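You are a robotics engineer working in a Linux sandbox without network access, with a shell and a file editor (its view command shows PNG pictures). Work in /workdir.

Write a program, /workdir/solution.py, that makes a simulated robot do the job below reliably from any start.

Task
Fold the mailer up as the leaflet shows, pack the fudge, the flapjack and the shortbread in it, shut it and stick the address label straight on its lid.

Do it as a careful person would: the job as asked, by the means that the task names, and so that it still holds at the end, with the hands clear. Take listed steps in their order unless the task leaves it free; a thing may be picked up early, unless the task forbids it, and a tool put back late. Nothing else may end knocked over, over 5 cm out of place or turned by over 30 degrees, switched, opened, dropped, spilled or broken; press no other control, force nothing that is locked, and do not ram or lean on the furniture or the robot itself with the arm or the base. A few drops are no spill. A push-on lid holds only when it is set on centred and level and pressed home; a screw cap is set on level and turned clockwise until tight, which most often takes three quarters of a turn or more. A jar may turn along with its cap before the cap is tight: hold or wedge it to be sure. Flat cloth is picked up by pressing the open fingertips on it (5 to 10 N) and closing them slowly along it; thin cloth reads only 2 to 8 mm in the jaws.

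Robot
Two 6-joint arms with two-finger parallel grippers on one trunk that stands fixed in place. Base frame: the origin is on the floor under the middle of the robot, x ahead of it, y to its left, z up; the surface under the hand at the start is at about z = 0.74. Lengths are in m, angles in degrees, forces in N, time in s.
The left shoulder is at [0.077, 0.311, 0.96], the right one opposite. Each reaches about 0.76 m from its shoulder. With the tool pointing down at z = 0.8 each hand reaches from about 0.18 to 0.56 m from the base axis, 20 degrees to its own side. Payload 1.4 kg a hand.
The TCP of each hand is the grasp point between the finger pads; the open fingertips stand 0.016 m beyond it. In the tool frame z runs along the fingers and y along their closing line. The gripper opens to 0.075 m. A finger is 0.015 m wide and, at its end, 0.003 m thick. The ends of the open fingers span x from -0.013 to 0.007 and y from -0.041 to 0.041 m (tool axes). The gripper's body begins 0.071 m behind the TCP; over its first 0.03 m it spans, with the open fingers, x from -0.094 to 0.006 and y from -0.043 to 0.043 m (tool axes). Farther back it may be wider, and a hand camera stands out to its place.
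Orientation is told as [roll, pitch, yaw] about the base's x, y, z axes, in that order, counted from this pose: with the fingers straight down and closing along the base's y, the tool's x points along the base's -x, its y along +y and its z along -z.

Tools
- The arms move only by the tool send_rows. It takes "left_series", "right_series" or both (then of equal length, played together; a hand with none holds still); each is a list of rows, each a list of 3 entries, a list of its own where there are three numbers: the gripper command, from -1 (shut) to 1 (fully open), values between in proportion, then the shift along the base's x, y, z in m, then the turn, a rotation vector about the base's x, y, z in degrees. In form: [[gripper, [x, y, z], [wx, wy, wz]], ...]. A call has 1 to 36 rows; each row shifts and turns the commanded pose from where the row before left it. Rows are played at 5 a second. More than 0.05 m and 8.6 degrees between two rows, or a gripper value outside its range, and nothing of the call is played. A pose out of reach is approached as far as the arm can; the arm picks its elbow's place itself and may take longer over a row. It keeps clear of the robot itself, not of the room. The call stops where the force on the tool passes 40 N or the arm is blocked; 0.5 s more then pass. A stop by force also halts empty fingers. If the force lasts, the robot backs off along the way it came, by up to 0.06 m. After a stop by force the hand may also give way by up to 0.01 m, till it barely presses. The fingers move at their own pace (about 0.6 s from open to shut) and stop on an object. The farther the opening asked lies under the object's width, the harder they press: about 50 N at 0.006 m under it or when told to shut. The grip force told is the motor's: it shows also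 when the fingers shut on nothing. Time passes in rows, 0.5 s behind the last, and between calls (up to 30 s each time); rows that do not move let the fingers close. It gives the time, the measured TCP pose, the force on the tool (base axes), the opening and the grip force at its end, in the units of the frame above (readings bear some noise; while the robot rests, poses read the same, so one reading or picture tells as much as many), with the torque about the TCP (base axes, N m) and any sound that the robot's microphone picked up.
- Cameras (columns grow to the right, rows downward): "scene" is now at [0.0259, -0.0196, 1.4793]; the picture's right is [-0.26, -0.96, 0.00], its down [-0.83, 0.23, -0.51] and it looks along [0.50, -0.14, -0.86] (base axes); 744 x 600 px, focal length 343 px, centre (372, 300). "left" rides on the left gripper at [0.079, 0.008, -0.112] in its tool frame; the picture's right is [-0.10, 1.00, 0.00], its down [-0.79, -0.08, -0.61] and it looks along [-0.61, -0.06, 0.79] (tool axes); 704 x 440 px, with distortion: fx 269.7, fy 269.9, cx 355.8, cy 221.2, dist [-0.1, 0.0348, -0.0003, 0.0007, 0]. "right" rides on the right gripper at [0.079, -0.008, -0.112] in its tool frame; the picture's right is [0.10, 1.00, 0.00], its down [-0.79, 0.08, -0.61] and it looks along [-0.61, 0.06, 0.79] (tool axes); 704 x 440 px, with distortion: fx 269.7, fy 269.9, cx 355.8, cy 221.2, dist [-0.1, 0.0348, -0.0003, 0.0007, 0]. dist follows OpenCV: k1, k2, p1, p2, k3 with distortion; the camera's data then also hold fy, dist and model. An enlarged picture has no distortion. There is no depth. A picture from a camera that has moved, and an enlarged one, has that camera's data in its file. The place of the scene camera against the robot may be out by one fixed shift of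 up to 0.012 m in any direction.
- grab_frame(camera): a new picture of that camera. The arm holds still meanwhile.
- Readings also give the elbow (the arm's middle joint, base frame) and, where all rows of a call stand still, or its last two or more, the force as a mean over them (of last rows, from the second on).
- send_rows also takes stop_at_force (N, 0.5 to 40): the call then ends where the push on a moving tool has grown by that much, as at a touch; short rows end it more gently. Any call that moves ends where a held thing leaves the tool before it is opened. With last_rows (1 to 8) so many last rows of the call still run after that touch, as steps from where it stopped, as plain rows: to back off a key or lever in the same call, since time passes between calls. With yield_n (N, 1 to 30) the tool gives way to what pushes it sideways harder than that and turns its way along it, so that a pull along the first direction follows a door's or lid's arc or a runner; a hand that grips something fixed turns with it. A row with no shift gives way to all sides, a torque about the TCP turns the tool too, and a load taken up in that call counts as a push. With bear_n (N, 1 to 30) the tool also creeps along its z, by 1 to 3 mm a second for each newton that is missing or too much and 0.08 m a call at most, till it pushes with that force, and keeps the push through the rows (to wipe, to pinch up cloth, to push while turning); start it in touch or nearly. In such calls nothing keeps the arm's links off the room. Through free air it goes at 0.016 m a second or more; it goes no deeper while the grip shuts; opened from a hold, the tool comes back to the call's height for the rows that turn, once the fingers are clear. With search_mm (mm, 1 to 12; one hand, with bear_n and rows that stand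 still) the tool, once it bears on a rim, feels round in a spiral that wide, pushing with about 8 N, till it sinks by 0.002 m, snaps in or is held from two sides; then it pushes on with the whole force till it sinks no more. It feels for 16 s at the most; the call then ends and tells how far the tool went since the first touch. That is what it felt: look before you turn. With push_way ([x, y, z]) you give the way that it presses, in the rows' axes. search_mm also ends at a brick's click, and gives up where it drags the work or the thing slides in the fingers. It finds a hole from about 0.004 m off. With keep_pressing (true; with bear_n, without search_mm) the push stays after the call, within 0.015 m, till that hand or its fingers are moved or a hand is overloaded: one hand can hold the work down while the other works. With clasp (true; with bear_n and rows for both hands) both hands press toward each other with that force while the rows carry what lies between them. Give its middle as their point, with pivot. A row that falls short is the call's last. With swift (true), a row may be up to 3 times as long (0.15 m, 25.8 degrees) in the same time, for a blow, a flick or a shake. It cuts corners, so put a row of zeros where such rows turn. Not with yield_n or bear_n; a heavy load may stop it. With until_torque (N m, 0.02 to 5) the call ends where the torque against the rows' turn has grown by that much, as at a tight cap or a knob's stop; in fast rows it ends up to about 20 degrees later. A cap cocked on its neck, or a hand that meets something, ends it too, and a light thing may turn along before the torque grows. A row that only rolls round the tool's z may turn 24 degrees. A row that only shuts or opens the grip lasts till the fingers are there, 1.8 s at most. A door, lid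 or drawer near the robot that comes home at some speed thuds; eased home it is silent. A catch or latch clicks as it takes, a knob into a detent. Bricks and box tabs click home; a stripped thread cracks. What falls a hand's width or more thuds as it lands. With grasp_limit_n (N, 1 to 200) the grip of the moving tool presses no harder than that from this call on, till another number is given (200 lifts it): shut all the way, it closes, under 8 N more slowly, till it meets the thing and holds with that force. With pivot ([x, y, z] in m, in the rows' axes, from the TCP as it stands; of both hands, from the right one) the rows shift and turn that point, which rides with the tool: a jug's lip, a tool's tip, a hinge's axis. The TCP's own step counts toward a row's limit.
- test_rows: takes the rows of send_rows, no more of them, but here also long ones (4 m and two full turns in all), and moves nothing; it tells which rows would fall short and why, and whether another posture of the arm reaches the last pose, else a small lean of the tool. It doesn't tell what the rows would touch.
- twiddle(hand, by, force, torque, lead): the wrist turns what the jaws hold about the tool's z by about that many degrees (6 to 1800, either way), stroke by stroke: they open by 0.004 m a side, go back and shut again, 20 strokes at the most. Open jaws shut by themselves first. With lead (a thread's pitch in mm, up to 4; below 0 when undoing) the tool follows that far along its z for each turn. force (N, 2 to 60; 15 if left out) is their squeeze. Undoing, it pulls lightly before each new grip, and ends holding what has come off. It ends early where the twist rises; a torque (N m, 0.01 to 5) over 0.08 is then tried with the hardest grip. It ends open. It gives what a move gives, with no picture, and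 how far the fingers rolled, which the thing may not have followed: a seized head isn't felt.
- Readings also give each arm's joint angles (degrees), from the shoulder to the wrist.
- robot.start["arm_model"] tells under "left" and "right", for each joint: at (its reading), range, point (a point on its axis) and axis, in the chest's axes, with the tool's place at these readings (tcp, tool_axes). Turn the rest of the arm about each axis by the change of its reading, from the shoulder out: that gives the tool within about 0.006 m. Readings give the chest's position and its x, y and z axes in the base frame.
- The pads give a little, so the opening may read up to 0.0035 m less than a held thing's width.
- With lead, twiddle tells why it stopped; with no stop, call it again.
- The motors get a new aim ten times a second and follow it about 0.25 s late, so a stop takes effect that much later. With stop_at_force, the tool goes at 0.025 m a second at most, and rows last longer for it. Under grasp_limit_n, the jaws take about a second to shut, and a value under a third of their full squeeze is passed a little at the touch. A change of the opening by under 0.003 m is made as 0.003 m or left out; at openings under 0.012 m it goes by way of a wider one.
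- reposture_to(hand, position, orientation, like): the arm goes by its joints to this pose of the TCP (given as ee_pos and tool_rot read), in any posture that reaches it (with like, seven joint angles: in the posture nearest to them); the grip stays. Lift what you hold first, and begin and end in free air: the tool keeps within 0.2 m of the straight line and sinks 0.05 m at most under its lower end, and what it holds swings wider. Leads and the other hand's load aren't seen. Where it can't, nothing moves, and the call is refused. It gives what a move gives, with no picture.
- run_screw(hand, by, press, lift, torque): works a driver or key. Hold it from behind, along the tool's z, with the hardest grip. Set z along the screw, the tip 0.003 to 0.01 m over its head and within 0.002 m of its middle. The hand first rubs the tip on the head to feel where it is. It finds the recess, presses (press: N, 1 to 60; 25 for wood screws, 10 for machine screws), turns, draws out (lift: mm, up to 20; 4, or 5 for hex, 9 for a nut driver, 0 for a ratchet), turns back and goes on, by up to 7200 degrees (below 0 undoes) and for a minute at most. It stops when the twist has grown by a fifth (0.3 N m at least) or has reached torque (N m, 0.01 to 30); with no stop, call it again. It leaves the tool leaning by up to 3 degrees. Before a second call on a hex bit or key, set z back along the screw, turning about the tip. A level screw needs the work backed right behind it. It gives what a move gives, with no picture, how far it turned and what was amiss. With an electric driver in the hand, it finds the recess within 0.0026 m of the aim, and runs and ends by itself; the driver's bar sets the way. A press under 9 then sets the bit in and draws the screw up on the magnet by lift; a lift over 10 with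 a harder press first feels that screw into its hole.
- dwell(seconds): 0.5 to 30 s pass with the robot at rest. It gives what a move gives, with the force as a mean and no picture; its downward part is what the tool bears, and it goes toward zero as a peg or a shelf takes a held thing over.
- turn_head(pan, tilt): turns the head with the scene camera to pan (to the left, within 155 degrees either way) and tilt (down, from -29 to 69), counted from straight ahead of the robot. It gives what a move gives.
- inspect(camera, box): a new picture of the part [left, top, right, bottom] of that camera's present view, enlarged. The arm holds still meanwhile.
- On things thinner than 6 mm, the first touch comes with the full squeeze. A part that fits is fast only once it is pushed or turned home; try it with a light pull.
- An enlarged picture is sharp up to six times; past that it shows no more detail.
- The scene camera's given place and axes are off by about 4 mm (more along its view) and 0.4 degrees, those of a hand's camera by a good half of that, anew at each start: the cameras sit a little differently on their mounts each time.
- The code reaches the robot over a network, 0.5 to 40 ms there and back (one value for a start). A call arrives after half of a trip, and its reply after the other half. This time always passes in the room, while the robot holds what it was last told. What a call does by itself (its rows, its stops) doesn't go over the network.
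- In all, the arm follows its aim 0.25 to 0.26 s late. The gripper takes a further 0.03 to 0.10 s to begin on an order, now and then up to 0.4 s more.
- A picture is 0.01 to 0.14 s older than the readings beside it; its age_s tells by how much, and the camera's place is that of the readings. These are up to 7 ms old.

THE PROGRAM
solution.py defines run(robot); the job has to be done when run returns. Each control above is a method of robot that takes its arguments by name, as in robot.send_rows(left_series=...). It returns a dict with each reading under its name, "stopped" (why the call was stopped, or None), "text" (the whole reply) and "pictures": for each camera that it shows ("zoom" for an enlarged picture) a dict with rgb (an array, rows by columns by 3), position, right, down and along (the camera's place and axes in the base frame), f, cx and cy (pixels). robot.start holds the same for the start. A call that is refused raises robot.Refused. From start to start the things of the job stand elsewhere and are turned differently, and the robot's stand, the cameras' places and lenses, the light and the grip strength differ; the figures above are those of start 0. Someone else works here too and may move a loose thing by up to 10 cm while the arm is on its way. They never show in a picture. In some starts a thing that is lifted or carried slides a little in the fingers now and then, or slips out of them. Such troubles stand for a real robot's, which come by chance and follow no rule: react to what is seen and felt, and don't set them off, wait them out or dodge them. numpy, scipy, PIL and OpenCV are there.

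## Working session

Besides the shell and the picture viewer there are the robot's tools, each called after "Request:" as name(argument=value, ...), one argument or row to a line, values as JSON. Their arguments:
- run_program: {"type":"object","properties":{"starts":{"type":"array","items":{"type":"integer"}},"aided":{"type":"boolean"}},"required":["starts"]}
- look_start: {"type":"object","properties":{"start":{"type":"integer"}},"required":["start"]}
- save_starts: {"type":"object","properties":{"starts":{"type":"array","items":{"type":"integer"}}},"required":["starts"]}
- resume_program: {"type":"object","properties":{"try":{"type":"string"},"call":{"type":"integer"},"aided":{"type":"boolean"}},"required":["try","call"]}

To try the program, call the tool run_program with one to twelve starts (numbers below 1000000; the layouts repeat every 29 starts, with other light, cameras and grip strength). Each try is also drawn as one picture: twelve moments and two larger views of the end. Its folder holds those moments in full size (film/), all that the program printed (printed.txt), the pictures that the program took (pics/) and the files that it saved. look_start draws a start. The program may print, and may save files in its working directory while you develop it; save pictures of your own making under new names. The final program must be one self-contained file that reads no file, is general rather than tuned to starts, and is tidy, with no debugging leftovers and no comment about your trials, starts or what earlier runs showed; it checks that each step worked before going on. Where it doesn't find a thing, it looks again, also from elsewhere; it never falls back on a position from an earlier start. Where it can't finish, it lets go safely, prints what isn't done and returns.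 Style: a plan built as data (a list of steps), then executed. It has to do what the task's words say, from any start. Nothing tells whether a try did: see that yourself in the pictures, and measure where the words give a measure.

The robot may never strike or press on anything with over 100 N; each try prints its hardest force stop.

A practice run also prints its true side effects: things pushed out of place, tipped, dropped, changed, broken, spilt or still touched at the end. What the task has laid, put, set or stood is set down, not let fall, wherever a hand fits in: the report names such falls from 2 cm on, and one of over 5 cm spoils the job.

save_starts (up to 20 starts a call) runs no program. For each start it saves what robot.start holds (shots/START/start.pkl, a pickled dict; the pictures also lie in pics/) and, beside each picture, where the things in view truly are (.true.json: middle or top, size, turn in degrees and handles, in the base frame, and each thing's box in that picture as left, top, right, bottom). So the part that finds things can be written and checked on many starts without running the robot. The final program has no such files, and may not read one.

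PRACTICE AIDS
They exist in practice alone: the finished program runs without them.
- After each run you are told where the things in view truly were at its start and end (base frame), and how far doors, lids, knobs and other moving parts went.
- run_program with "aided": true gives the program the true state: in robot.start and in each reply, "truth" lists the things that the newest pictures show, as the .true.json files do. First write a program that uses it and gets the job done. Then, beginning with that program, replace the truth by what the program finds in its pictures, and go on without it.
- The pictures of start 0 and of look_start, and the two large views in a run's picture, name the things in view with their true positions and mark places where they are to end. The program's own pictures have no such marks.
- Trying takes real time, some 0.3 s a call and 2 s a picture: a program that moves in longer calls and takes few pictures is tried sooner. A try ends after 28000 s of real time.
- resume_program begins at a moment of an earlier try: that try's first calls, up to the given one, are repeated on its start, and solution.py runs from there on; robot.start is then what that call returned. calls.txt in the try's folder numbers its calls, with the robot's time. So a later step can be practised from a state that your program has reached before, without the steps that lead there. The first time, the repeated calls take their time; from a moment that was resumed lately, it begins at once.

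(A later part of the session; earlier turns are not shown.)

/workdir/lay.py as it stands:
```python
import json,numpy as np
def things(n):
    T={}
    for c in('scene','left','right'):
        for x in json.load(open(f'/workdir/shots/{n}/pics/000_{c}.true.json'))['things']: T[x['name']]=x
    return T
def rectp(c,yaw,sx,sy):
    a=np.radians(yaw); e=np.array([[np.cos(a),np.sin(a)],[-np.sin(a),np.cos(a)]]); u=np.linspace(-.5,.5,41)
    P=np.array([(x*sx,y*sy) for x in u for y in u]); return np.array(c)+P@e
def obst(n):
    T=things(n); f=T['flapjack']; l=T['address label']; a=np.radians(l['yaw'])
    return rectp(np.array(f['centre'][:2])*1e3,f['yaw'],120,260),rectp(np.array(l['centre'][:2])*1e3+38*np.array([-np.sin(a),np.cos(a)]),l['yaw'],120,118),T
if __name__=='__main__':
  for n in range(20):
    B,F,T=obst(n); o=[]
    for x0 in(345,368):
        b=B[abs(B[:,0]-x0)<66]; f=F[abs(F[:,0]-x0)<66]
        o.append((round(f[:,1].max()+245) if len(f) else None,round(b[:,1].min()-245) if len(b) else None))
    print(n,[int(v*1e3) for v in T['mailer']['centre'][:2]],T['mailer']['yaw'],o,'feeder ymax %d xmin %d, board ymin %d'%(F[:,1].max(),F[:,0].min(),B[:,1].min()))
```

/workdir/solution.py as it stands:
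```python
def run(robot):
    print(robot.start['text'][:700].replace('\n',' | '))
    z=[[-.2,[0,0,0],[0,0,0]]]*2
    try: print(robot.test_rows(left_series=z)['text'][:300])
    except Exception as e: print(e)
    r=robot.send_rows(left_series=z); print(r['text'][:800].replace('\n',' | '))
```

```bash
cd /workdir && ./sm 067 | cut -c1-260; grep -h "out of reach" runs/067*/log.txt | cut -c1-500; cat mock.py
```

```text
# 067_start0
  == 00 29 27s M(452 -91 0|-61 t0) 
  61   STOP stopped in row 4 (left hand): the held thing left the tool; the comman
  69 90s let_go:939 l [0. 0. 0.][0. 0. 0.] F[0 0 0] w30.3/0 left hand out of reach, approached as far as the arm can: row 1 (row 1: the arm can't take that pose from this posture; short by 0.0 m and 3.0 degrees) M(388 -77 1|-90 t1) 
  !! step 1 raise the front wall [('raise_front', 903), ('free_front', 932), ('let_go', 939), ('move', 1468), ('move', 623)] Trouble('the arm was stopped: out of reach')
  GAVE UP at 1
# 067_start1
  == 00 29 26s M(474 14 0|-123 t0) 
  55   STOP stopped in row 4 (right hand): the held thing left the tool; the comma
  == 01 65 86s M(393 -11 1|-90 t0) 
  == 02 85 131s M(379 -24 2|-92 t1) back=64
  91   STOP stopped in row 4 (right hand): the force on the tool passed its limit
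  !! step 3 crease the back wall [('set_back', 999), ('move', 1468), ('move', 623)] Trouble('the arm was stopped: stopped in row 4 (right hand): the force on the tool passed its limit at 40 N (the readings are from after the stop); 
  GAVE UP at 3
# 067_start11
  == 00 29 27s M(342 -106 0|-85 t0) 
  !! step 1 raise the front wall [('raise_front', 898)] Trouble('the front wall does not come up')
  GAVE UP at 1
# 067_start8
  == 00 29 27s M(342 -12 0|-87 t0) 
  == 01 95 128s M(370 -73 1|-79 t0) front=46
  == 02 112 176s M(378 -64 4|-90 t3) front=83 back=64
  == 03 129 223s M(378 -50 0|-91 t0) bearR=-24
  == 04 154 273s M(389 -47 3|-91 t2) bearR=-22 fearL=80
  159   STOP stopped in row 5 (left hand): the held thing left the tool; the comman
  == 05 171 306s M(392 -45 1|-91 t0) bearR=-22 
  == 06 192 351s M(380 30 2|-90 t1) fearR=84
  197   STOP stopped in row 5 (right hand): the held thing left the tool; the comma
  == 07 209 383s M(377 29 1|-90 t0) 
  == 08 214 390s M(373 34 0|-90 t0) 
  == 09 237 421s M(373 34 0|-90 t0) fud(33 3 10|0 t0) 
  == 10 256 448s M(373 34 0|-90 t0) fud(33 3 10|0 t0) fla(-37 2 10|0 t0) 
  == 11 263 460s M(374 30 0|-90 t0) fud(48 3 10|-1 t0) fla(-59 1 10|2 t0) 
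  == 12 284 489s M(374 30 0|-90 t0) fud(49 3 10|-1 t0) fla(-60 1 10|2 t0) sho(-5 1 10|0 t0) 
  == 13 293 504s M(440 -21 0|-90 t0) fud(49 4 10|-1 t0) fla(-60 2 10|2 t0) sho(-6 2 10|0 t0) 
  == 14 304 530s M(446 -20 0|-90 t0) 
  == 15 329 573s M(449 -22 0|-92 t0) flap=50 lid=33
  !! step 16 tuck in the flap and shut the lid [('tuck_flap', 1312)] Trouble('the lid has not stayed shut')
  GAVE UP at 16
69 90s let_go:939 l [0. 0. 0.][0. 0. 0.] F[0 0 0] w30.3/0 left hand out of reach, approached as far as the arm can: row 1 (row 1: the arm can't take that pose from this posture; short by 0.0 m and 3.0 degrees) M(388 -77 1|-90 t1) LAB(478 -478 815|-63 t0)[0.814, 0.816] front=61
!! step 1 raise the front wall [('raise_front', 903), ('free_front', 932), ('let_go', 939), ('move', 1468), ('move', 623)] Trouble('the arm was stopped: out of reach')
"""mock.py [layouts ...]: dry run of solution.py without vision; prints limits that are near"""
import sys,pickle,json,os
sys.path.insert(0,'/workdir')
from lay import things
os.makedirs('/tmp/mock',exist_ok=True); os.chdir('/tmp/mock')
exec(compile(open('/workdir/solution.py').read(),'solution.py','exec')); exec(open('/workdir/geo.py').read())
SRC=open('/workdir/solution.py').read().split('\n')
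class Mock:
    class Refused(Exception): pass
    def __init__(s):
        s.start=pickle.load(open('/workdir/shots/0/start.pkl','rb')); s.st=dict(s.start); s.st['clock']=0; s.w={'left':75,'right':75}; s.seen={}; s.k9=0
        s.P={h:Arm(h,s.st).read for h in SIDE}
    def send_rows(s,left_series=None,right_series=None,**k):
        W={h:x for h,x in(('left',left_series),('right',right_series)) if x}; w=s.seen.setdefault(s.tag,{})
        def low(k,v,lim):
            if v<lim: w[k]=min(w.get(k,1e9),round(v))
        n=len(next(iter(W.values()))); s.st['clock']+=.5+.2*n
        for i in range(n):
            for h,rows in W.items():
                g,d,r=rows[i]; p,R=s.P[h]; p=p+np.array(d)*1e3; R=Rw(r)@R; s.P[h]=p,R; s.w[h]=wd=(g+1)*37.5
                j,m,_,_=arm_shape(h,p,R); low(h[0]+' reach',m,4); low(h[0]+' plate',plate(h,p,R,wd),2); low(h[0]+' table',table(h,p,R,wd),-25-40*s.tag.startswith('tip_f'))
                for q in range(6): low(h[0]+' j%d'%(q+1),min(j[q]-JOINT_RANGE[q,0],JOINT_RANGE[q,1]-j[q]),-.2)
                S=spheres(h,p,R,wd)-740*Z
                for nm,(mid,way,size) in s.obst.items():
                    if nm!='feeder' and s.tag.split(':')[0] in('pick','draw_near','pack','settle'): continue
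                    if nm=='feeder' and s.tag.split(':')[0] in('peel_label','settle'): continue
                    d=np.c_[abs((S-mid)@np.c_[way,cross(Z,way)])-size[:2]/2,S[:,2]-size[2]]
                    low(h[0]+' '+nm,(np.linalg.norm(np.maximum(d,0),axis=1)+np.minimum(d.max(1),0)-SP[:,4]).min(),2)
            low('gap',gap((*s.P['left'],s.w['left']),(*s.P['right'],s.w['right'])),14)
        fn=s.tag.split(':')[0]
        for h in W: s.st[h+'_gripper_width']=max(s.w[h],48 if fn in('pick','pack') or fn=='settle' and s.st[h+'_gripper_width']==.048 else 64 if fn=='tip_front' and s.w[h]<50 else 2)/1e3
        s.k9+=k.get('grasp_limit_n')==9; s.st['text']=''; s.st['heard']='click, click' if fn=='roll_side' and k.get('grasp_limit_n')==12 else None; return dict(s.st)
    def dwell(s,**k): return dict(s.st)
    turn_head=dwell
def fnd(t,z=None):
    a=t['yaw']+(90 if 'label' in t['name'] else 0); return Found(np.array(t['centre'])*1e3,V(cos(a),sin(a),0),0)
class Dry(Dev):
    def move(s,paths,*a,**k):
        f=sys._getframe(1); s.robot.r.tag='%s:%d'%(f.f_code.co_name,f.f_lineno); Job.move(s,paths,*a,**k)
        for h,a in s.arm.items(): a.read=bent(h,a.aim.tcp(),a.aim.R,a.torques(a.aim)/GEARS)
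        if f.f_code.co_name=='pick' and a is not None and s.now('left').point[2]<8: p,R=s.arm['left'].read; s.arm['left'].read=p+(8-s.now('left').point[2])*Z,R
    def look(s,guesses=({},),**k): s.box.update(guesses[0]); return 1
    def look_down(s,*a,**k): pass
    def save(s,n):
        if n in('01','04','06','08'): s.note.append('%s y%.0f'%(n,s.box['y']))
    def calibrate(s): pass
    def scene(s): pass
    zoom=hand_view=lambda s,*a:None
    def find_blank(s,**k):
        m=T['mailer']; s.box=s.box or dict(FLAT,x=m['centre'][0]*1e3,y=m['centre'][1]*1e3,yaw=m['yaw'])
    def drag(s,y): Job.drag(s,y); s.box['x']+=.7*np.clip(WORK_X+35-s.box['x'],-50,50); s.box['y']+=.7*np.clip(y-s.box['y'],-50,50); s.note.append('DRAG')
    def draw_near(s,w): Job.draw_near(s,w); s.note.append('HOOK'); T['shortbread']['centre'][0]-=.06
    def best_pinch(s,g): r=Job.best_pinch(s,g); s.note.append('%s %.0f'%r); return r
    def waypoint(s,a,b):
        v=Job.waypoint(s,a,b); P=s.outline(); r=[s.room(P,*(p+u*(q-p))) for p,q in((a,v),(v,b)) for u in np.linspace(0,1,6)]
        if min(r)<2: s.note.append('room %.0f/%.0f/%.0f'%(r[0],min(r),r[-1]))
        return v
find_sweet=lambda v,name,*a:fnd(T[name])
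find_label=lambda v,*a:fnd(T['address label'])
print=lambda *a,_p=print,**k:None if str(a[0]).startswith('The label') else _p(*a,**k)
for n in map(int,sys.argv[1:]):
    T=things(n); m=Mock(); g=Dry(Spy(m)); g.note=[]; l=fnd(T['address label']); f=fnd(T['flapjack'])
    m.obst={'feeder':(l.middle+38*l.way,l.way,FEEDER),'board':(f.middle,f.way,V(120,260,8)),'sweets':(f.middle,f.way,V(90,222,24))}
    steps(g,0); print(n,'%.0fs'%m.st['clock'],'; '.join(g.note))
    o=['%s %s'%(k,' '.join('%s=%d'%kv for kv in w.items())) for k,w in m.seen.items() if w]
    if o: print('    ',' | '.join(o))
```

```bash
cd /workdir && W=230 ./lq 067_start8 | tail -75
```

```text
 find_sweet shortbread (array([409 , 341.2, 756 ]), 102, 1.2)
 find_sweet shortbread (array([408.6, 340.8, 756 ]), 101, 0.8)
267 466s pick:1142 l [-1.6 -0.9 1.5][-0.2 -0.6 0.3] F[-1 0 1] w72.5/0 M(374 30 0|-90) fud(48 3 10|-1 t0) fla(-59 1 10|2 t0) back~89
 find_sweet shortbread (array([407.8, 342.1, 756 ]), 102, 2.4)
269 467s pick:1151 l [1 -2 0.7][0.1 -0.4 0.2] F[-2 1 3] w72.5/0 M(374 30 0|-90) fud(48 3 10|-1 t0) fla(-59 1 10|2 t0) back=89
272 470s pick:1153 l [-0.4 2.3 13 ][0.2 -0.2 0.4] F[1 -4 9] w72.5/0 M(374 30 0|-90) fud(48 3 10|-1 t0) fla(-59 1 10|2 t0) back=89
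273 471s pick:1158 l [1.4 -1.1 -3.4][-0.7 -0.4 0.4] F[0 1 0] w72.5/0 M(374 30 0|-90) fud(48 3 10|-1 t0) fla(-59 1 10|2 t0) back=89
274 474s pick:1159 l [0.8 -0.1 -2.4][-0.4 -0.1 -0.2] F[1 1 0] w47.6/12 M(374 30 0|-90) fud(48 3 10|-1 t0) fla(-59 1 10|2 t0) back=89
275 475s pick:1161 l [1.4 -1.8 -5.5][-0.5 -0.1 -0.2] F[0 0 -2] w47.6/12 M(374 30 0|-90) fud(48 3 10|-1 t0) fla(-59 1 10|2 t0) back=89
276 476s pick:1163 l [0.4 -1.4 -4.4][-0.6 -0.2 -0.3] F[2 -2 -3] w47.6/12 M(374 30 0|-90) fud(48 3 10|-1 t0) fla(-59 1 10|2 t0) back~89
277 480s pack:1175 l [1.3 1.8 0.5][0.1 0.5 -0.2] F[-2 -3 2] w47.6/12 M(374 30 0|-90) fud(48 3 10|-1 t0) fla(-59 1 10|2 t0) sho(-2 1 90|-1 t1) front=90 back=89 
278 481s pack:1177 l [2 2.4 1.4][0.2 0.4 -0.2] F[1 0 4] w47.6/12 M(374 30 0|-90) fud(48 3 10|-1 t0) fla(-59 1 10|2 t0) sho(-2 3 52|-1 t1) front=90 back=89 
281 485s pack:1179 l [-0.8 1 0.9][0.1 0 0.4] F[0 0 0] w47.6/12 M(374 30 0|-90) fud(48 3 10|-1 t0) fla(-59 1 10|2 t0) sho(-5 1 24|0 t1) front=90 back=89 
282 486s pack:1181 l [-0.8 1.1 -0.8][0.2 0 0.4] F[0 0 0] w54.6/0 M(374 30 0|-90) fud(49 3 10|-1 t0) fla(-60 1 10|2 t0) sho(-5 1 10|0 t0) front=90 back=89 
283 487s pack:1182 l [-2.1 -0.3 -4.3][-0.1 0.4 0.4] F[0 0 -2] w54.6/0 M(374 30 0|-90) fud(49 3 10|-1 t0) fla(-60 1 10|2 t0) sho(-5 1 10|0 t0) front=90 back=89 
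284 489s leave_box:1199 l [3.1 1.4 1 ][-0.1 -0.1 0.1] F[2 1 -3] w54.6/0 M(374 30 0|-90) fud(49 3 10|-1 t0) fla(-60 1 10|2 t0) sho(-5 1 10|0 t0) front=90 back~89
== saved 12 at call 284 489s M(374 30 0|-90) fud(49 3 10|-1 t0) fla(-60 1 10|2 t0) sho(-5 1 10|0 t0) front=90 back~89
 fit (373.6 32.8|-89.1) front=89 back=89 q0.71 
287 494s grip_front:914 r [-2 -0.1 -1.7][-0.6 -0.6 0.1] F[0 0 3] w24.9/0 M(374 30 0|-90) fud(49 3 10|-1 t0) fla(-60 1 10|2 t0) sho(-5 1 10|0 t0) front=90 back=89 
288 496s grip_front:915 r [-3.4 -0.2 1 ][-0.2 -0.6 0.4] F[1 -3 2] w2.2/51 M(373 31 1|-90 t1) fud(50 3 10|-1 t1) fla(-59 2 10|1 t1) sho(-5 2 10|-1 t1) front=91 back=89 
289 497s grip_front:921 r [-2.1 1.3 -1.2][-1.3 -0.7 0.1] F[0 5 2] w2.2/51 M(375 32 0|-90) fud(50 3 10|-1 t0) fla(-59 1 10|2 t0) sho(-5 1 10|-1 t0) front=91 back=89 
290 499s slide:947 r [-5 -5.1 -1.4][-1.1 -0.7 0.7] F[0 -3 0] w2.2/51 M(440 -20 1|-90) fud(50 3 10|-1 t0) fla(-60 2 10|2 t0) sho(-5 2 10|0 t0) front=91 back=89 
291 500s let_go:939 r [-5.5 -4 -1.2][-1.1 -0.8 0.5] F[0 -2 0] w30.2/0 M(440 -20 0|-90) fud(50 4 10|-1 t0) fla(-60 2 10|2 t0) sho(-5 2 10|0 t0) front=91 back=89 
292 502s let_go:940 r [-2 -3.3 -7.9][-1.3 -1.4 0.6] F[-1 5 -2] w30.2/0 M(440 -21 0|-90) fud(49 4 10|-1 t0) fla(-60 2 10|2 t0) sho(-6 2 10|0 t0) front=91 back=89
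== saved 13 at call 293 504s M(440 -21 0|-90) fud(49 4 10|-1 t0) fla(-60 2 10|2 t0) sho(-6 2 10|0 t0) 
 fit (440.2 -17.7|-89.0) front=89 back=89 q0.71 
295 507s fold_flap:1218 r [-5 -1.8 0.9][-0.9 -0.5 0.4] F[5 -13 -7] w49.8/0 M(440 -21 0|-90) fud(49 4 10|-1 t0) fla(-60 2 10|2 t0) sho(-6 2 10|0 t0) back=89 
299 512s fold_flap:1220 r [2.6 -2.1 -2 ][-0.4 0.4 0.2] F[-1 4 1] w2.2/50 M(446 -21 0|-89) fud(49 1 10|-2 t0) fla(-58 1 10|3 t0) sho(-5 1 10|-1 t0) flap=7 lid=7 back=91 
300 516s fold_flap:1223 r [6.2 -10.7 6.4][-0.2 0.9 -0.2] F[1 -1 3] w2.0/51 M(447 -21 0|-89) fud(49 0 10|-2 t0) fla(-58 0 10|3 t0) sho(-5 0 10|-1 t0) flap=87 back=89 
301 wait 6 M(447 -21 0|-89) fud(49 0 10|-2 t0) fla(-58 0 10|3 t0) sho(-5 0 10|-1 t0) flap=88 back=89 
302 525s fold_flap:1225 r [5.3 -5.9 -1.8][0.6 -0.5 -0.8] F[0 0 -3] w24.1/0 M(446 -20 0|-90) fud(49 -0 10|-2 t0) fla(-58 0 10|3 t0) sho(-5 0 10|-1 t0) flap=51 back=90 
303 526s fold_flap:1227 r [1.7 -5.3 -0.4][0.7 -0.5 -0.9] F[-3 2 -2] w24.1/0 M(446 -20 0|-90) fud(49 -0 10|-2 t0) fla(-58 0 10|3 t0) sho(-5 0 10|-1 t0) flap=50 back~91
== saved 14 at call 304 530s M(446 -20 0|-90) fud(49 -0 10|-2 t0) fla(-58 0 10|3 t0) sho(-5 0 10|-1 t0) 
 fit (444.9 -17.3|-89.7) front=89 back=89 lid=3 flap=48 q0.71 
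306 533s tuck_wings:1263 l [3.4 -0.4 2.2][0.2 -0.5 0 ] F[-1 -7 0] w43.7/0 r [0 -0.7 1.2][-0.4 -0.4 0.5] F[2 1 2] w43.7/0 M(446 -20 0|-90) fud(49 -0 10|-2 t0) fla(-58 0 10|3 t0) sho(-5 0 10|-1 t0) flap=50 
310 538s tuck_wings:1265 l [-0.3 1.1 2.6][0.3 -0.2 -0.1] F[0 -2 0] w2.0/51 r [-1.4 -2.3 3.1][0.4 0.3 0.1] F[-2 -2 0] w2.2/51 M(445 -19 1|-92) fud(49 1 9|-1 t0) fla(-58 -0 9|3 t0) sho(-5 -0 9|0 t0) wingR=6 wingL=10 
311 543s tuck_wings:1268 l [0.7 0.4 3.6][0.5 -0.2 0.1] F[-4 -2 1] w2.2/51 r [-0.7 -0.2 2.2][0.8 1.3 0.5] F[-1 3 0] w2.2/51 M(446 -20 1|-91) fud(49 1 9|-2 t0) fla(-58 -0 9|3 t0) sho(-5 -0 9|-1 t0) wingR=92 wingL=94 flap=49 back~91
312 546s tuck_wings:1269 l [2.8 3.6 6.1][0.6 -1.3 -0.1] F[-2 1 3] w2.2/51 r [0.9 -1 7.1][-2.2 -0.5 0.6] F[1 1 0] w2.0/51 M(449 -21 1|-92) fud(49 1 10|-2 t0) fla(-58 -0 10|3 t0) sho(-5 1 10|-1 t0) wingR=89 wingL=93 
313 547s leave_wing:1240 r [0.1 -2.7 4.8][-2.6 -1 0.7] F[0 1 -1] w12.9/0 M(449 -21 1|-92) fud(49 1 9|-2 t0) fla(-58 -0 10|3 t0) sho(-5 -0 10|-1 t0) wingL=93 wingR=86 
314 548s leave_wing:1241 r [-2.3 -2 4.6][-3.2 -2.4 1.5] F[-2 3 -5] w12.9/0 M(449 -21 1|-92) fud(49 1 9|-2 t0) fla(-58 -0 9|3 t0) sho(-5 -0 9|-1 t0) wingL=93 wingR=86 flap=48 lid=30
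315 550s leave_wing:1242 r [-4 -6.1 -1.9][-0 0.6 0.5] F[-1 -2 -4] w12.9/0 M(449 -22 1|-92) fud(48 1 9|-2 t0) fla(-58 -0 9|3 t0) sho(-5 -0 9|-1 t0) wingL=93 flap=48 lid=30 front=90 wingR=86
 fit (449.1 -18.6|-91.4) front=89 back=89 lid=33 flap=47 wingR=89 wingL=89 q0.77 
317 554s tuck_wings:1274 r [-6.5 1.5 2.5][-0.5 1 -0.6] F[-1 0 2] w30.0/0 M(449 -22 1|-92) fud(49 1 9|-1 t0) fla(-58 -0 9|3 t0) sho(-5 -0 9|0 t0) wingL=93 flap=48 lid=30 front=90 wingR=86
321 558s tuck_wings:1276 r [0.4 -2.1 2.5][0.2 -0.1 -0 ] F[1 -1 3] w30.2/1 M(449 -22 0|-92) fud(49 1 10|-1 t0) fla(-58 -1 10|3 t0) sho(-5 -0 10|0 t0) wingL=92 flap=53 lid=30 wingR=86 front=90
322 560s leave_wing:1240 l [-0.4 1.7 0.9][-0.1 0.6 0.5] F[-1 -1 0] w13.2/0 M(449 -22 0|-92) fud(49 1 10|-1 t0) fla(-58 -1 10|3 t0) sho(-5 -0 10|0 t0) wingL=86 flap=53 lid=30 wingR=86 front=90
323 561s leave_wing:1241 l [-2 -0.8 -3.8][-1.9 3.5 0.1] F[0 2 0] w13.2/0 M(449 -22 0|-92) fud(49 1 10|-1 t0) fla(-58 -1 10|3 t0) sho(-5 -0 10|0 t0) flap=53 wingL=86 lid=30 wingR=86 front=90 
324 563s leave_wing:1242 l [0.1 -2.5 -2.1][-0.1 0.3 0.5] F[1 -2 -2] w13.2/0 M(449 -22 0|-92) fud(49 1 10|-1 t0) fla(-58 -1 10|3 t0) sho(-5 -0 10|0 t0) flap=53 lid=30 wingR=86 wingL=86 back=91 front=90 
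325 564s tuck_wings:1279 r [0.8 0.5 2.8][0.5 0 0.1] F[-2 1 5] w30.2/1 M(449 -22 0|-92) fud(49 1 10|-1 t0) fla(-58 -1 10|3 t0) sho(-5 -0 10|0 t0) flap=62 lid=31 wingR=86 wingL=87 front=90 back=91 
326 566s tuck_wings:1279 r [1.3 -4.1 -1.7][-0.4 -0.4 0.1] F[-1 2 5] w30.2/0 M(449 -22 0|-92) fud(49 1 10|-1 t0) fla(-58 -1 10|3 t0) sho(-5 -0 10|0 t0) flap=62 lid=41 wingR=88 wingL=88 front=90 back=91 
327 567s tuck_wings:1279 r [0.9 -2.4 0 ][-0.1 0.1 -0.2] F[-1 2 4] w30.2/1 M(449 -22 0|-92) fud(49 1 10|-1 t0) fla(-58 -1 10|3 t0) sho(-5 -0 10|0 t0) flap=62 lid=48 wingR=88 wingL=88 front=90 
328 wait 3 M(449 -22 0|-92) fud(49 1 10|-1 t0) fla(-58 -1 10|3 t0) sho(-5 -0 10|0 t0) flap=61 lid=48 wingR=88 wingL=88 front=90 
329 573s tuck_wings:1282 r [-1.2 0.8 -2.7][0.8 -0.8 -0.2] F[-2 7 3] w30.0/0 M(449 -22 0|-92) fud(49 1 10|-1 t0) fla(-58 -1 10|3 t0) sho(-5 -0 10|0 t0) wingL=87 wingR=87 flap=50 lid=33
== saved 15 at call 329 573s M(449 -22 0|-92) fud(49 1 10|-1 t0) fla(-58 -1 10|3 t0) sho(-5 -0 10|0 t0) wingL=87 wingR=87 flap=50 lid=33
 fit (448.8 -19.1|-91.0) front=89 back=89 lid=36 flap=46 wingR=89 wingL=89 q0.75 
331 575s tuck_flap:1298 r [-1.1 0.1 -0.8][0.5 -0.3 0 ] F[-1 2 1] w65.8/0 M(449 -22 0|-92) fud(49 1 10|-1 t0) fla(-58 -1 10|3 t0) sho(-5 -0 10|0 t0) flap=50 lid=33 wingR=87 wingL=87 front=90 
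334 578s tuck_flap:1300 r [1.8 -0.1 0.2][-0.3 0 -0.1] F[-2 4 1] w65.8/0 M(449 -22 0|-92) fud(49 1 10|-1 t0) fla(-58 -1 10|3 t0) sho(-5 -0 10|0 t0) flap=50 lid=33 wingR=87 wingL=87 front=90 
335 580s tuck_flap:1303 r [1.5 -1.8 1.7][-0.1 0.2 -0.2] F[-2 2 2] w65.8/0 M(449 -22 0|-92) fud(49 1 10|-1 t0) fla(-58 -1 10|3 t0) sho(-5 -0 10|0 t0) flap=75 lid=35 wingR=87 wingL=87 front=90 
336 582s tuck_flap:1303 r [3 -5.4 6.2][-0.7 0.1 0 ] F[0 -2 2] w65.8/1 M(449 -22 0|-92) fud(49 1 10|-1 t0) fla(-58 -1 10|3 t0) sho(-5 -0 10|0 t0) flap=83 lid=37 wingR=88 wingL=88 front=90 
337 583s tuck_flap:1303 r [3.6 -4 4.6][-0.6 0 -0.1] F[-3 2 4] w65.8/0 M(450 -22 0|-92) fud(49 1 10|-1 t0) fla(-58 -1 10|3 t0) sho(-5 -0 10|0 t0) flap=98 lid=38 wingR=88 wingL=88 front=90 back=91 
338 584s tuck_flap:1303 r [4 3.4 5.4][0.6 -0.4 0 ] F[-1 0 3] w65.8/0 M(466 -22 0|-90) fud(49 1 10|-1 t0) fla(-59 0 10|3 t0) sho(-5 0 10|0 t0) flap=98 lid=42 wingR=88 front=90 wingL=88 back=91 
339 585s tuck_flap:1303 r [4.2 2.4 3.6][0.4 0 -0.2] F[-2 1 3] w66.1/2 M(467 -22 0|-90) fud(49 -0 10|-1 t0) fla(-59 -1 10|3 t0) sho(-5 -1 10|0 t0) flap=100 lid=47 wingR=88 front=90 wingL=88 back=91
340 587s tuck_flap:1303 r [3.9 2.7 1.3][0.5 0.1 -0.4] F[-1 1 2] w66.1/1 M(467 -22 0|-90) fud(49 -0 10|-1 t0) fla(-59 -1 10|3 t0) sho(-5 -1 10|0 t0) flap=101 lid=53 wingR=88 front=90 wingL=88 back=91
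341 588s tuck_flap:1303 r [3.5 2.7 1.4][0.7 0.1 -0.4] F[-1 3 2] w65.8/1 M(467 -22 0|-90) fud(49 -0 10|-1 t0) fla(-59 -1 10|3 t0) sho(-5 -1 10|0 t0) flap=99 lid=58 wingR=88 front=90 wingL=88 back=91
342 589s tuck_flap:1303 r [2.7 1.3 2.8][0.2 0.5 -0.3] F[-4 5 1] w66.1/2 M(467 -22 0|-90) fud(49 -0 10|-1 t0) fla(-59 -1 10|3 t0) sho(-5 -1 10|0 t0) flap=96 lid=62 front=90 wingR=89 wingL=89 back=91
343 590s tuck_flap:1305 r [3.2 3.1 5.7][1.5 0.5 -0.5] F[1 -1 3] w69.4/3 M(467 -22 0|-90) fud(49 -0 10|-1 t0) fla(-59 -1 10|3 t0) sho(-5 -1 10|0 t0) flap=82 lid=66 front=90 wingR=89 wingL=89 
344 592s tuck_flap:1305 r [3.6 2.7 1.7][1.4 0.2 -0.5] F[2 -2 2] w72.8/2 M(467 -22 0|-90) fud(49 -0 10|-1 t0) fla(-59 -1 10|3 t0) sho(-5 -1 10|0 t0) flap=61 lid=74 front=90 wingR=89 wingL=89 
345 593s tuck_flap:1305 r [4.9 2.8 -3.8][0.7 -0.1 -0.5] F[-4 6 2] w72.5/1 M(467 -22 0|-90) fud(49 -0 10|-1 t0) fla(-59 -1 10|3 t0) sho(-5 -1 10|0 t0) flap=58 lid=84 front=90 wingR=89 wingL=89 back=91
346 594s tuck_flap:1305 r [4.2 3.8 4 ][1.7 -0.3 -0.6] F[2 -2 8] w72.5/0 M(467 -22 0|-90) fud(49 -0 10|-1 t0) fla(-59 -1 10|3 t0) sho(-5 -1 10|0 t0) flap=49 lid=86 front=90 wingR=89 wingL=89 back=91
347 wait 10 M(467 -22 0|-90) fud(49 -0 10|-1 t0) fla(-59 -1 10|3 t0) sho(-5 -1 10|0 t0) flap=49 lid=87 front=91 wingR=89 back=91 wingL=89
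348 606s tuck_flap:1308 r [3.9 1.5 -1.1][0.4 -0.7 -0.3] F[-4 6 1] w75.0/0 M(467 -22 0|-90) fud(49 -0 10|-1 t0) fla(-59 -1 10|3 t0) sho(-5 -1 10|0 t0) flap=49 lid=70 wingR=89 front=91 wingL=89 
 fit (428.1 -20.3|-89.1) front=89 back=89 lid=98 flap=88 wingR=89 wingL=89 q0.46 flap~4.0
 fit (464.3 -19.5|-89.2) front=89 back=89 lid=79 flap=71 wingR=89 wingL=89 q0.62 
 fit (464.0 -19.2|-89.2) front=89 back=89 lid=73 flap=58 wingR=89 wingL=89 q0.66 flap~2.0
!! step 16 tuck in the flap and shut the lid [('tuck_flap', 1312)] Trouble('the lid has not stayed shut')
GAVE UP at 16
```

```bash
cd /workdir && W=150 ./lq 067_start8 | sed -n '3,200p' | grep -E "^(8[3-9]|9[0-9]|10[0-9]|11[0-2]) " ; sed -n '99,100p' runs/067_start8*/calls.txt | cut -c1-400; W=150 ./lq 067_start11 | grep -E "tip_front" | sed -n '1,14p'
```

```text
84 108s tip_front:882 r [4 -0.9 0.3][-0.2 -0.6 -1.8] F[3 3 20] w74.5/0 M(365 -38 1|-85) front=23
85 110s tip_front:883 r [3.3 -2.1 0.8][0.2 -0.2 -1.7] F[3 -1 20] w61.9/11 M(362 -39 1|-85) front=23
86 113s tip_front:885 r [2.7 -4 2.7][0 -1.1 1.1] F[-1 0 17] w59.1/10 M(362 -39 1|-85) front=75
87 116s tip_front:887 r [-0.3 0.2 0.3][0.2 0.3 -0 ] F[0 2 -5] w74.8/0 M(362 -39 1|-85) front=35
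89 118s grip_front:914 r [0.5 1.4 -0.4][0.9 -0.5 -0.1] F[-1 -1 2] w74.8/0 M(362 -39 1|-85) front=35
90 121s grip_front:915 r [-9.4 8.8 11.9][2.9 2.5 0.5] F[0 -3 5] w2.2/51 M(370 -31 0|-85) front=89
91 122s grip_front:921 r [-6.3 1.7 2.8][1.4 2 0.4] F[1 4 -2] w2.2/50 M(371 -27 2|-85 t1) front=88
92 124s slide:947 r [-8.4 4.8 6.7][2.1 1.7 1.2] F[1 0 3] w2.2/51 M(369 -39 4|-89 t2) front=85 back=2
93 125s let_go:939 r [-6.9 0.1 4.5][1.1 1.5 0.7] F[1 -1 2] w30.2/1 M(371 -39 5|-89 t3) front=67 back=2
94 126s let_go:940 r [1.7 0.8 -6 ][-0.1 -0.7 -0.2] F[-3 -3 -2] w30.2/0 M(370 -73 1|-79) front=46
98 132s grip_front:914 r [3.4 2.8 3.7][0 -0.2 -0.2] F[1 1 2] w71.7/0 M(370 -73 1|-79) front=46
99 140s grip_front:915 r [-1.3 1.2 3.8][0.5 0.3 0.4] F[-1 -3 2] w3.1/8 M(373 -70 1|-80) front=90
100 141s grip_front:921 r [-0.6 0.6 0.3][-0.2 0.4 0.1] F[1 1 0] w2.8/8 M(373 -71 1|-80) front=88
101 143s slide:947 r [-0.1 6.5 4.3][1.4 0.2 0.4] F[1 -1 2] w2.8/8 M(313 -68 3|-90 t2) front=85 back=2
102 147s fold_back:966 l [-0.2 1.3 3.1][0.3 0.1 0.4] F[-4 -8 2] w0.0/39 M(313 -68 3|-90 t2) front=85 back=2
103 148s fold_back:967 l [-0.7 2 3 ][-0.1 0.8 -0 ] F[-2 -7 15] w0.0/39 M(313 -68 3|-90 t2) front=85 back=2
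104 151s fold_back:968 r [6 0.7 3.6][0.7 -1.1 1.5] F[-1 -5 0] w3.4/11 M(377 -74 66|-86 t85) front=17 back=82 outerR=-2 lid=4
105 152s fold_back:971 r [7.1 -1.6 -1.4][-0.6 -1.5 1.5] F[-2 1 12] w3.6/11 M(376 -74 62|-85 t84) front=20 back=84 outerR=-2
106 154s fold_back:972 l [-3.4 0.5 -7 ][-0.5 0.4 0 ] F[1 0 -5] w0.0/40 M(376 -74 62|-86 t84) front=20 outerR=-2
107 157s fold_back:973 r [1.5 -3.6 2.5][-1.2 -0 -0.2] F[1 -4 9] w2.8/8 M(415 -71 42|-91 t138) front=-34 outerR=-4 outerL=-2 topR=-3
108 wait 10 M(416 -71 43|-91 t138) front=-34 outerR=-4 outerL=-2 topR=-3
109 172s fold_back:976 r [-0.4 5.7 5 ][0.7 0.5 0.4] F[0 0 2] w3.1/10 M(321 -69 3|-92 t3) front=83 back=64
110 174s slide:947 r [-2.6 5.9 6.1][1.2 0.4 0.8] F[0 -1 3] w3.1/9 M(378 -64 4|-90 t3) front=83
99 140.2 s send_rows
100 141.0 s send_rows
42 42s tip_front:880 r [2.3 2.1 2.7][0.2 -0.4 0.1] F[-1 0 4] w74.9/0 M(369 -92 0|-85) 
44 44s tip_front:882 r [2.3 0.6 -0.4][-0.2 -0.3 -0.5] F[1 -1 22] w74.9/0 M(369 -93 1|-85) 
45 46s tip_front:883 r [1.6 -0.3 -0.4][-0.1 -0.2 -0.6] F[4 -1 20] w69.4/12 M(369 -93 1|-85) 
46 49s tip_front:885 r [2.9 -0.9 -6.9][0.5 -0.4 1.6] F[-2 2 10] w45.5/0 M(367 -93 1|-86) 
47 52s tip_front:887 r [-3.5 -2 -1.6][-0.5 1.2 0.2] F[0 2 -1] w74.6/0 M(367 -93 1|-86) 
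49 53s tip_front:880 r [-1.7 -0.4 0.4][0.1 0.5 0.1] F[3 1 2] w74.6/0 M(367 -93 1|-86) 
53 58s tip_front:882 r [2.1 0 -0.5][-0.3 -0.6 -0.4] F[2 -1 18] w74.6/0 M(367 -93 1|-86) 
54 59s tip_front:883 r [1.9 -1.1 -0.7][-0.2 -0.6 -0.3] F[1 -3 21] w68.1/11 M(366 -93 1|-86) 
55 62s tip_front:885 r [3.4 -0.9 -6.9][0.9 -0.6 2 ] F[-1 -2 10] w42.6/0 M(364 -94 1|-86) 
56 65s tip_front:887 r [-0.5 -0.4 0.3][-0.5 0.3 0 ] F[1 1 -1] w74.9/0 M(364 -94 1|-86) 
58 66s tip_front:880 r [-0.2 1.1 2.3][-0.1 0.3 0.1] F[1 0 3] w74.9/0 M(364 -94 1|-86) 
60 69s tip_front:882 r [3.6 1 -0.4][-0.1 -0.5 -0.4] F[-1 -2 24] w74.9/0 M(364 -94 1|-86) 
61 70s tip_front:883 r [2.2 -0.4 -0.6][-0 -0.4 -0.2] F[1 -2 21] w68.9/11 M(363 -94 1|-86) 
62 74s tip_front:885 r [3.9 -1.2 -7.3][0.7 -0.8 1.9] F[-1 1 13] w43.9/0 M(361 -95 1|-86) 
```

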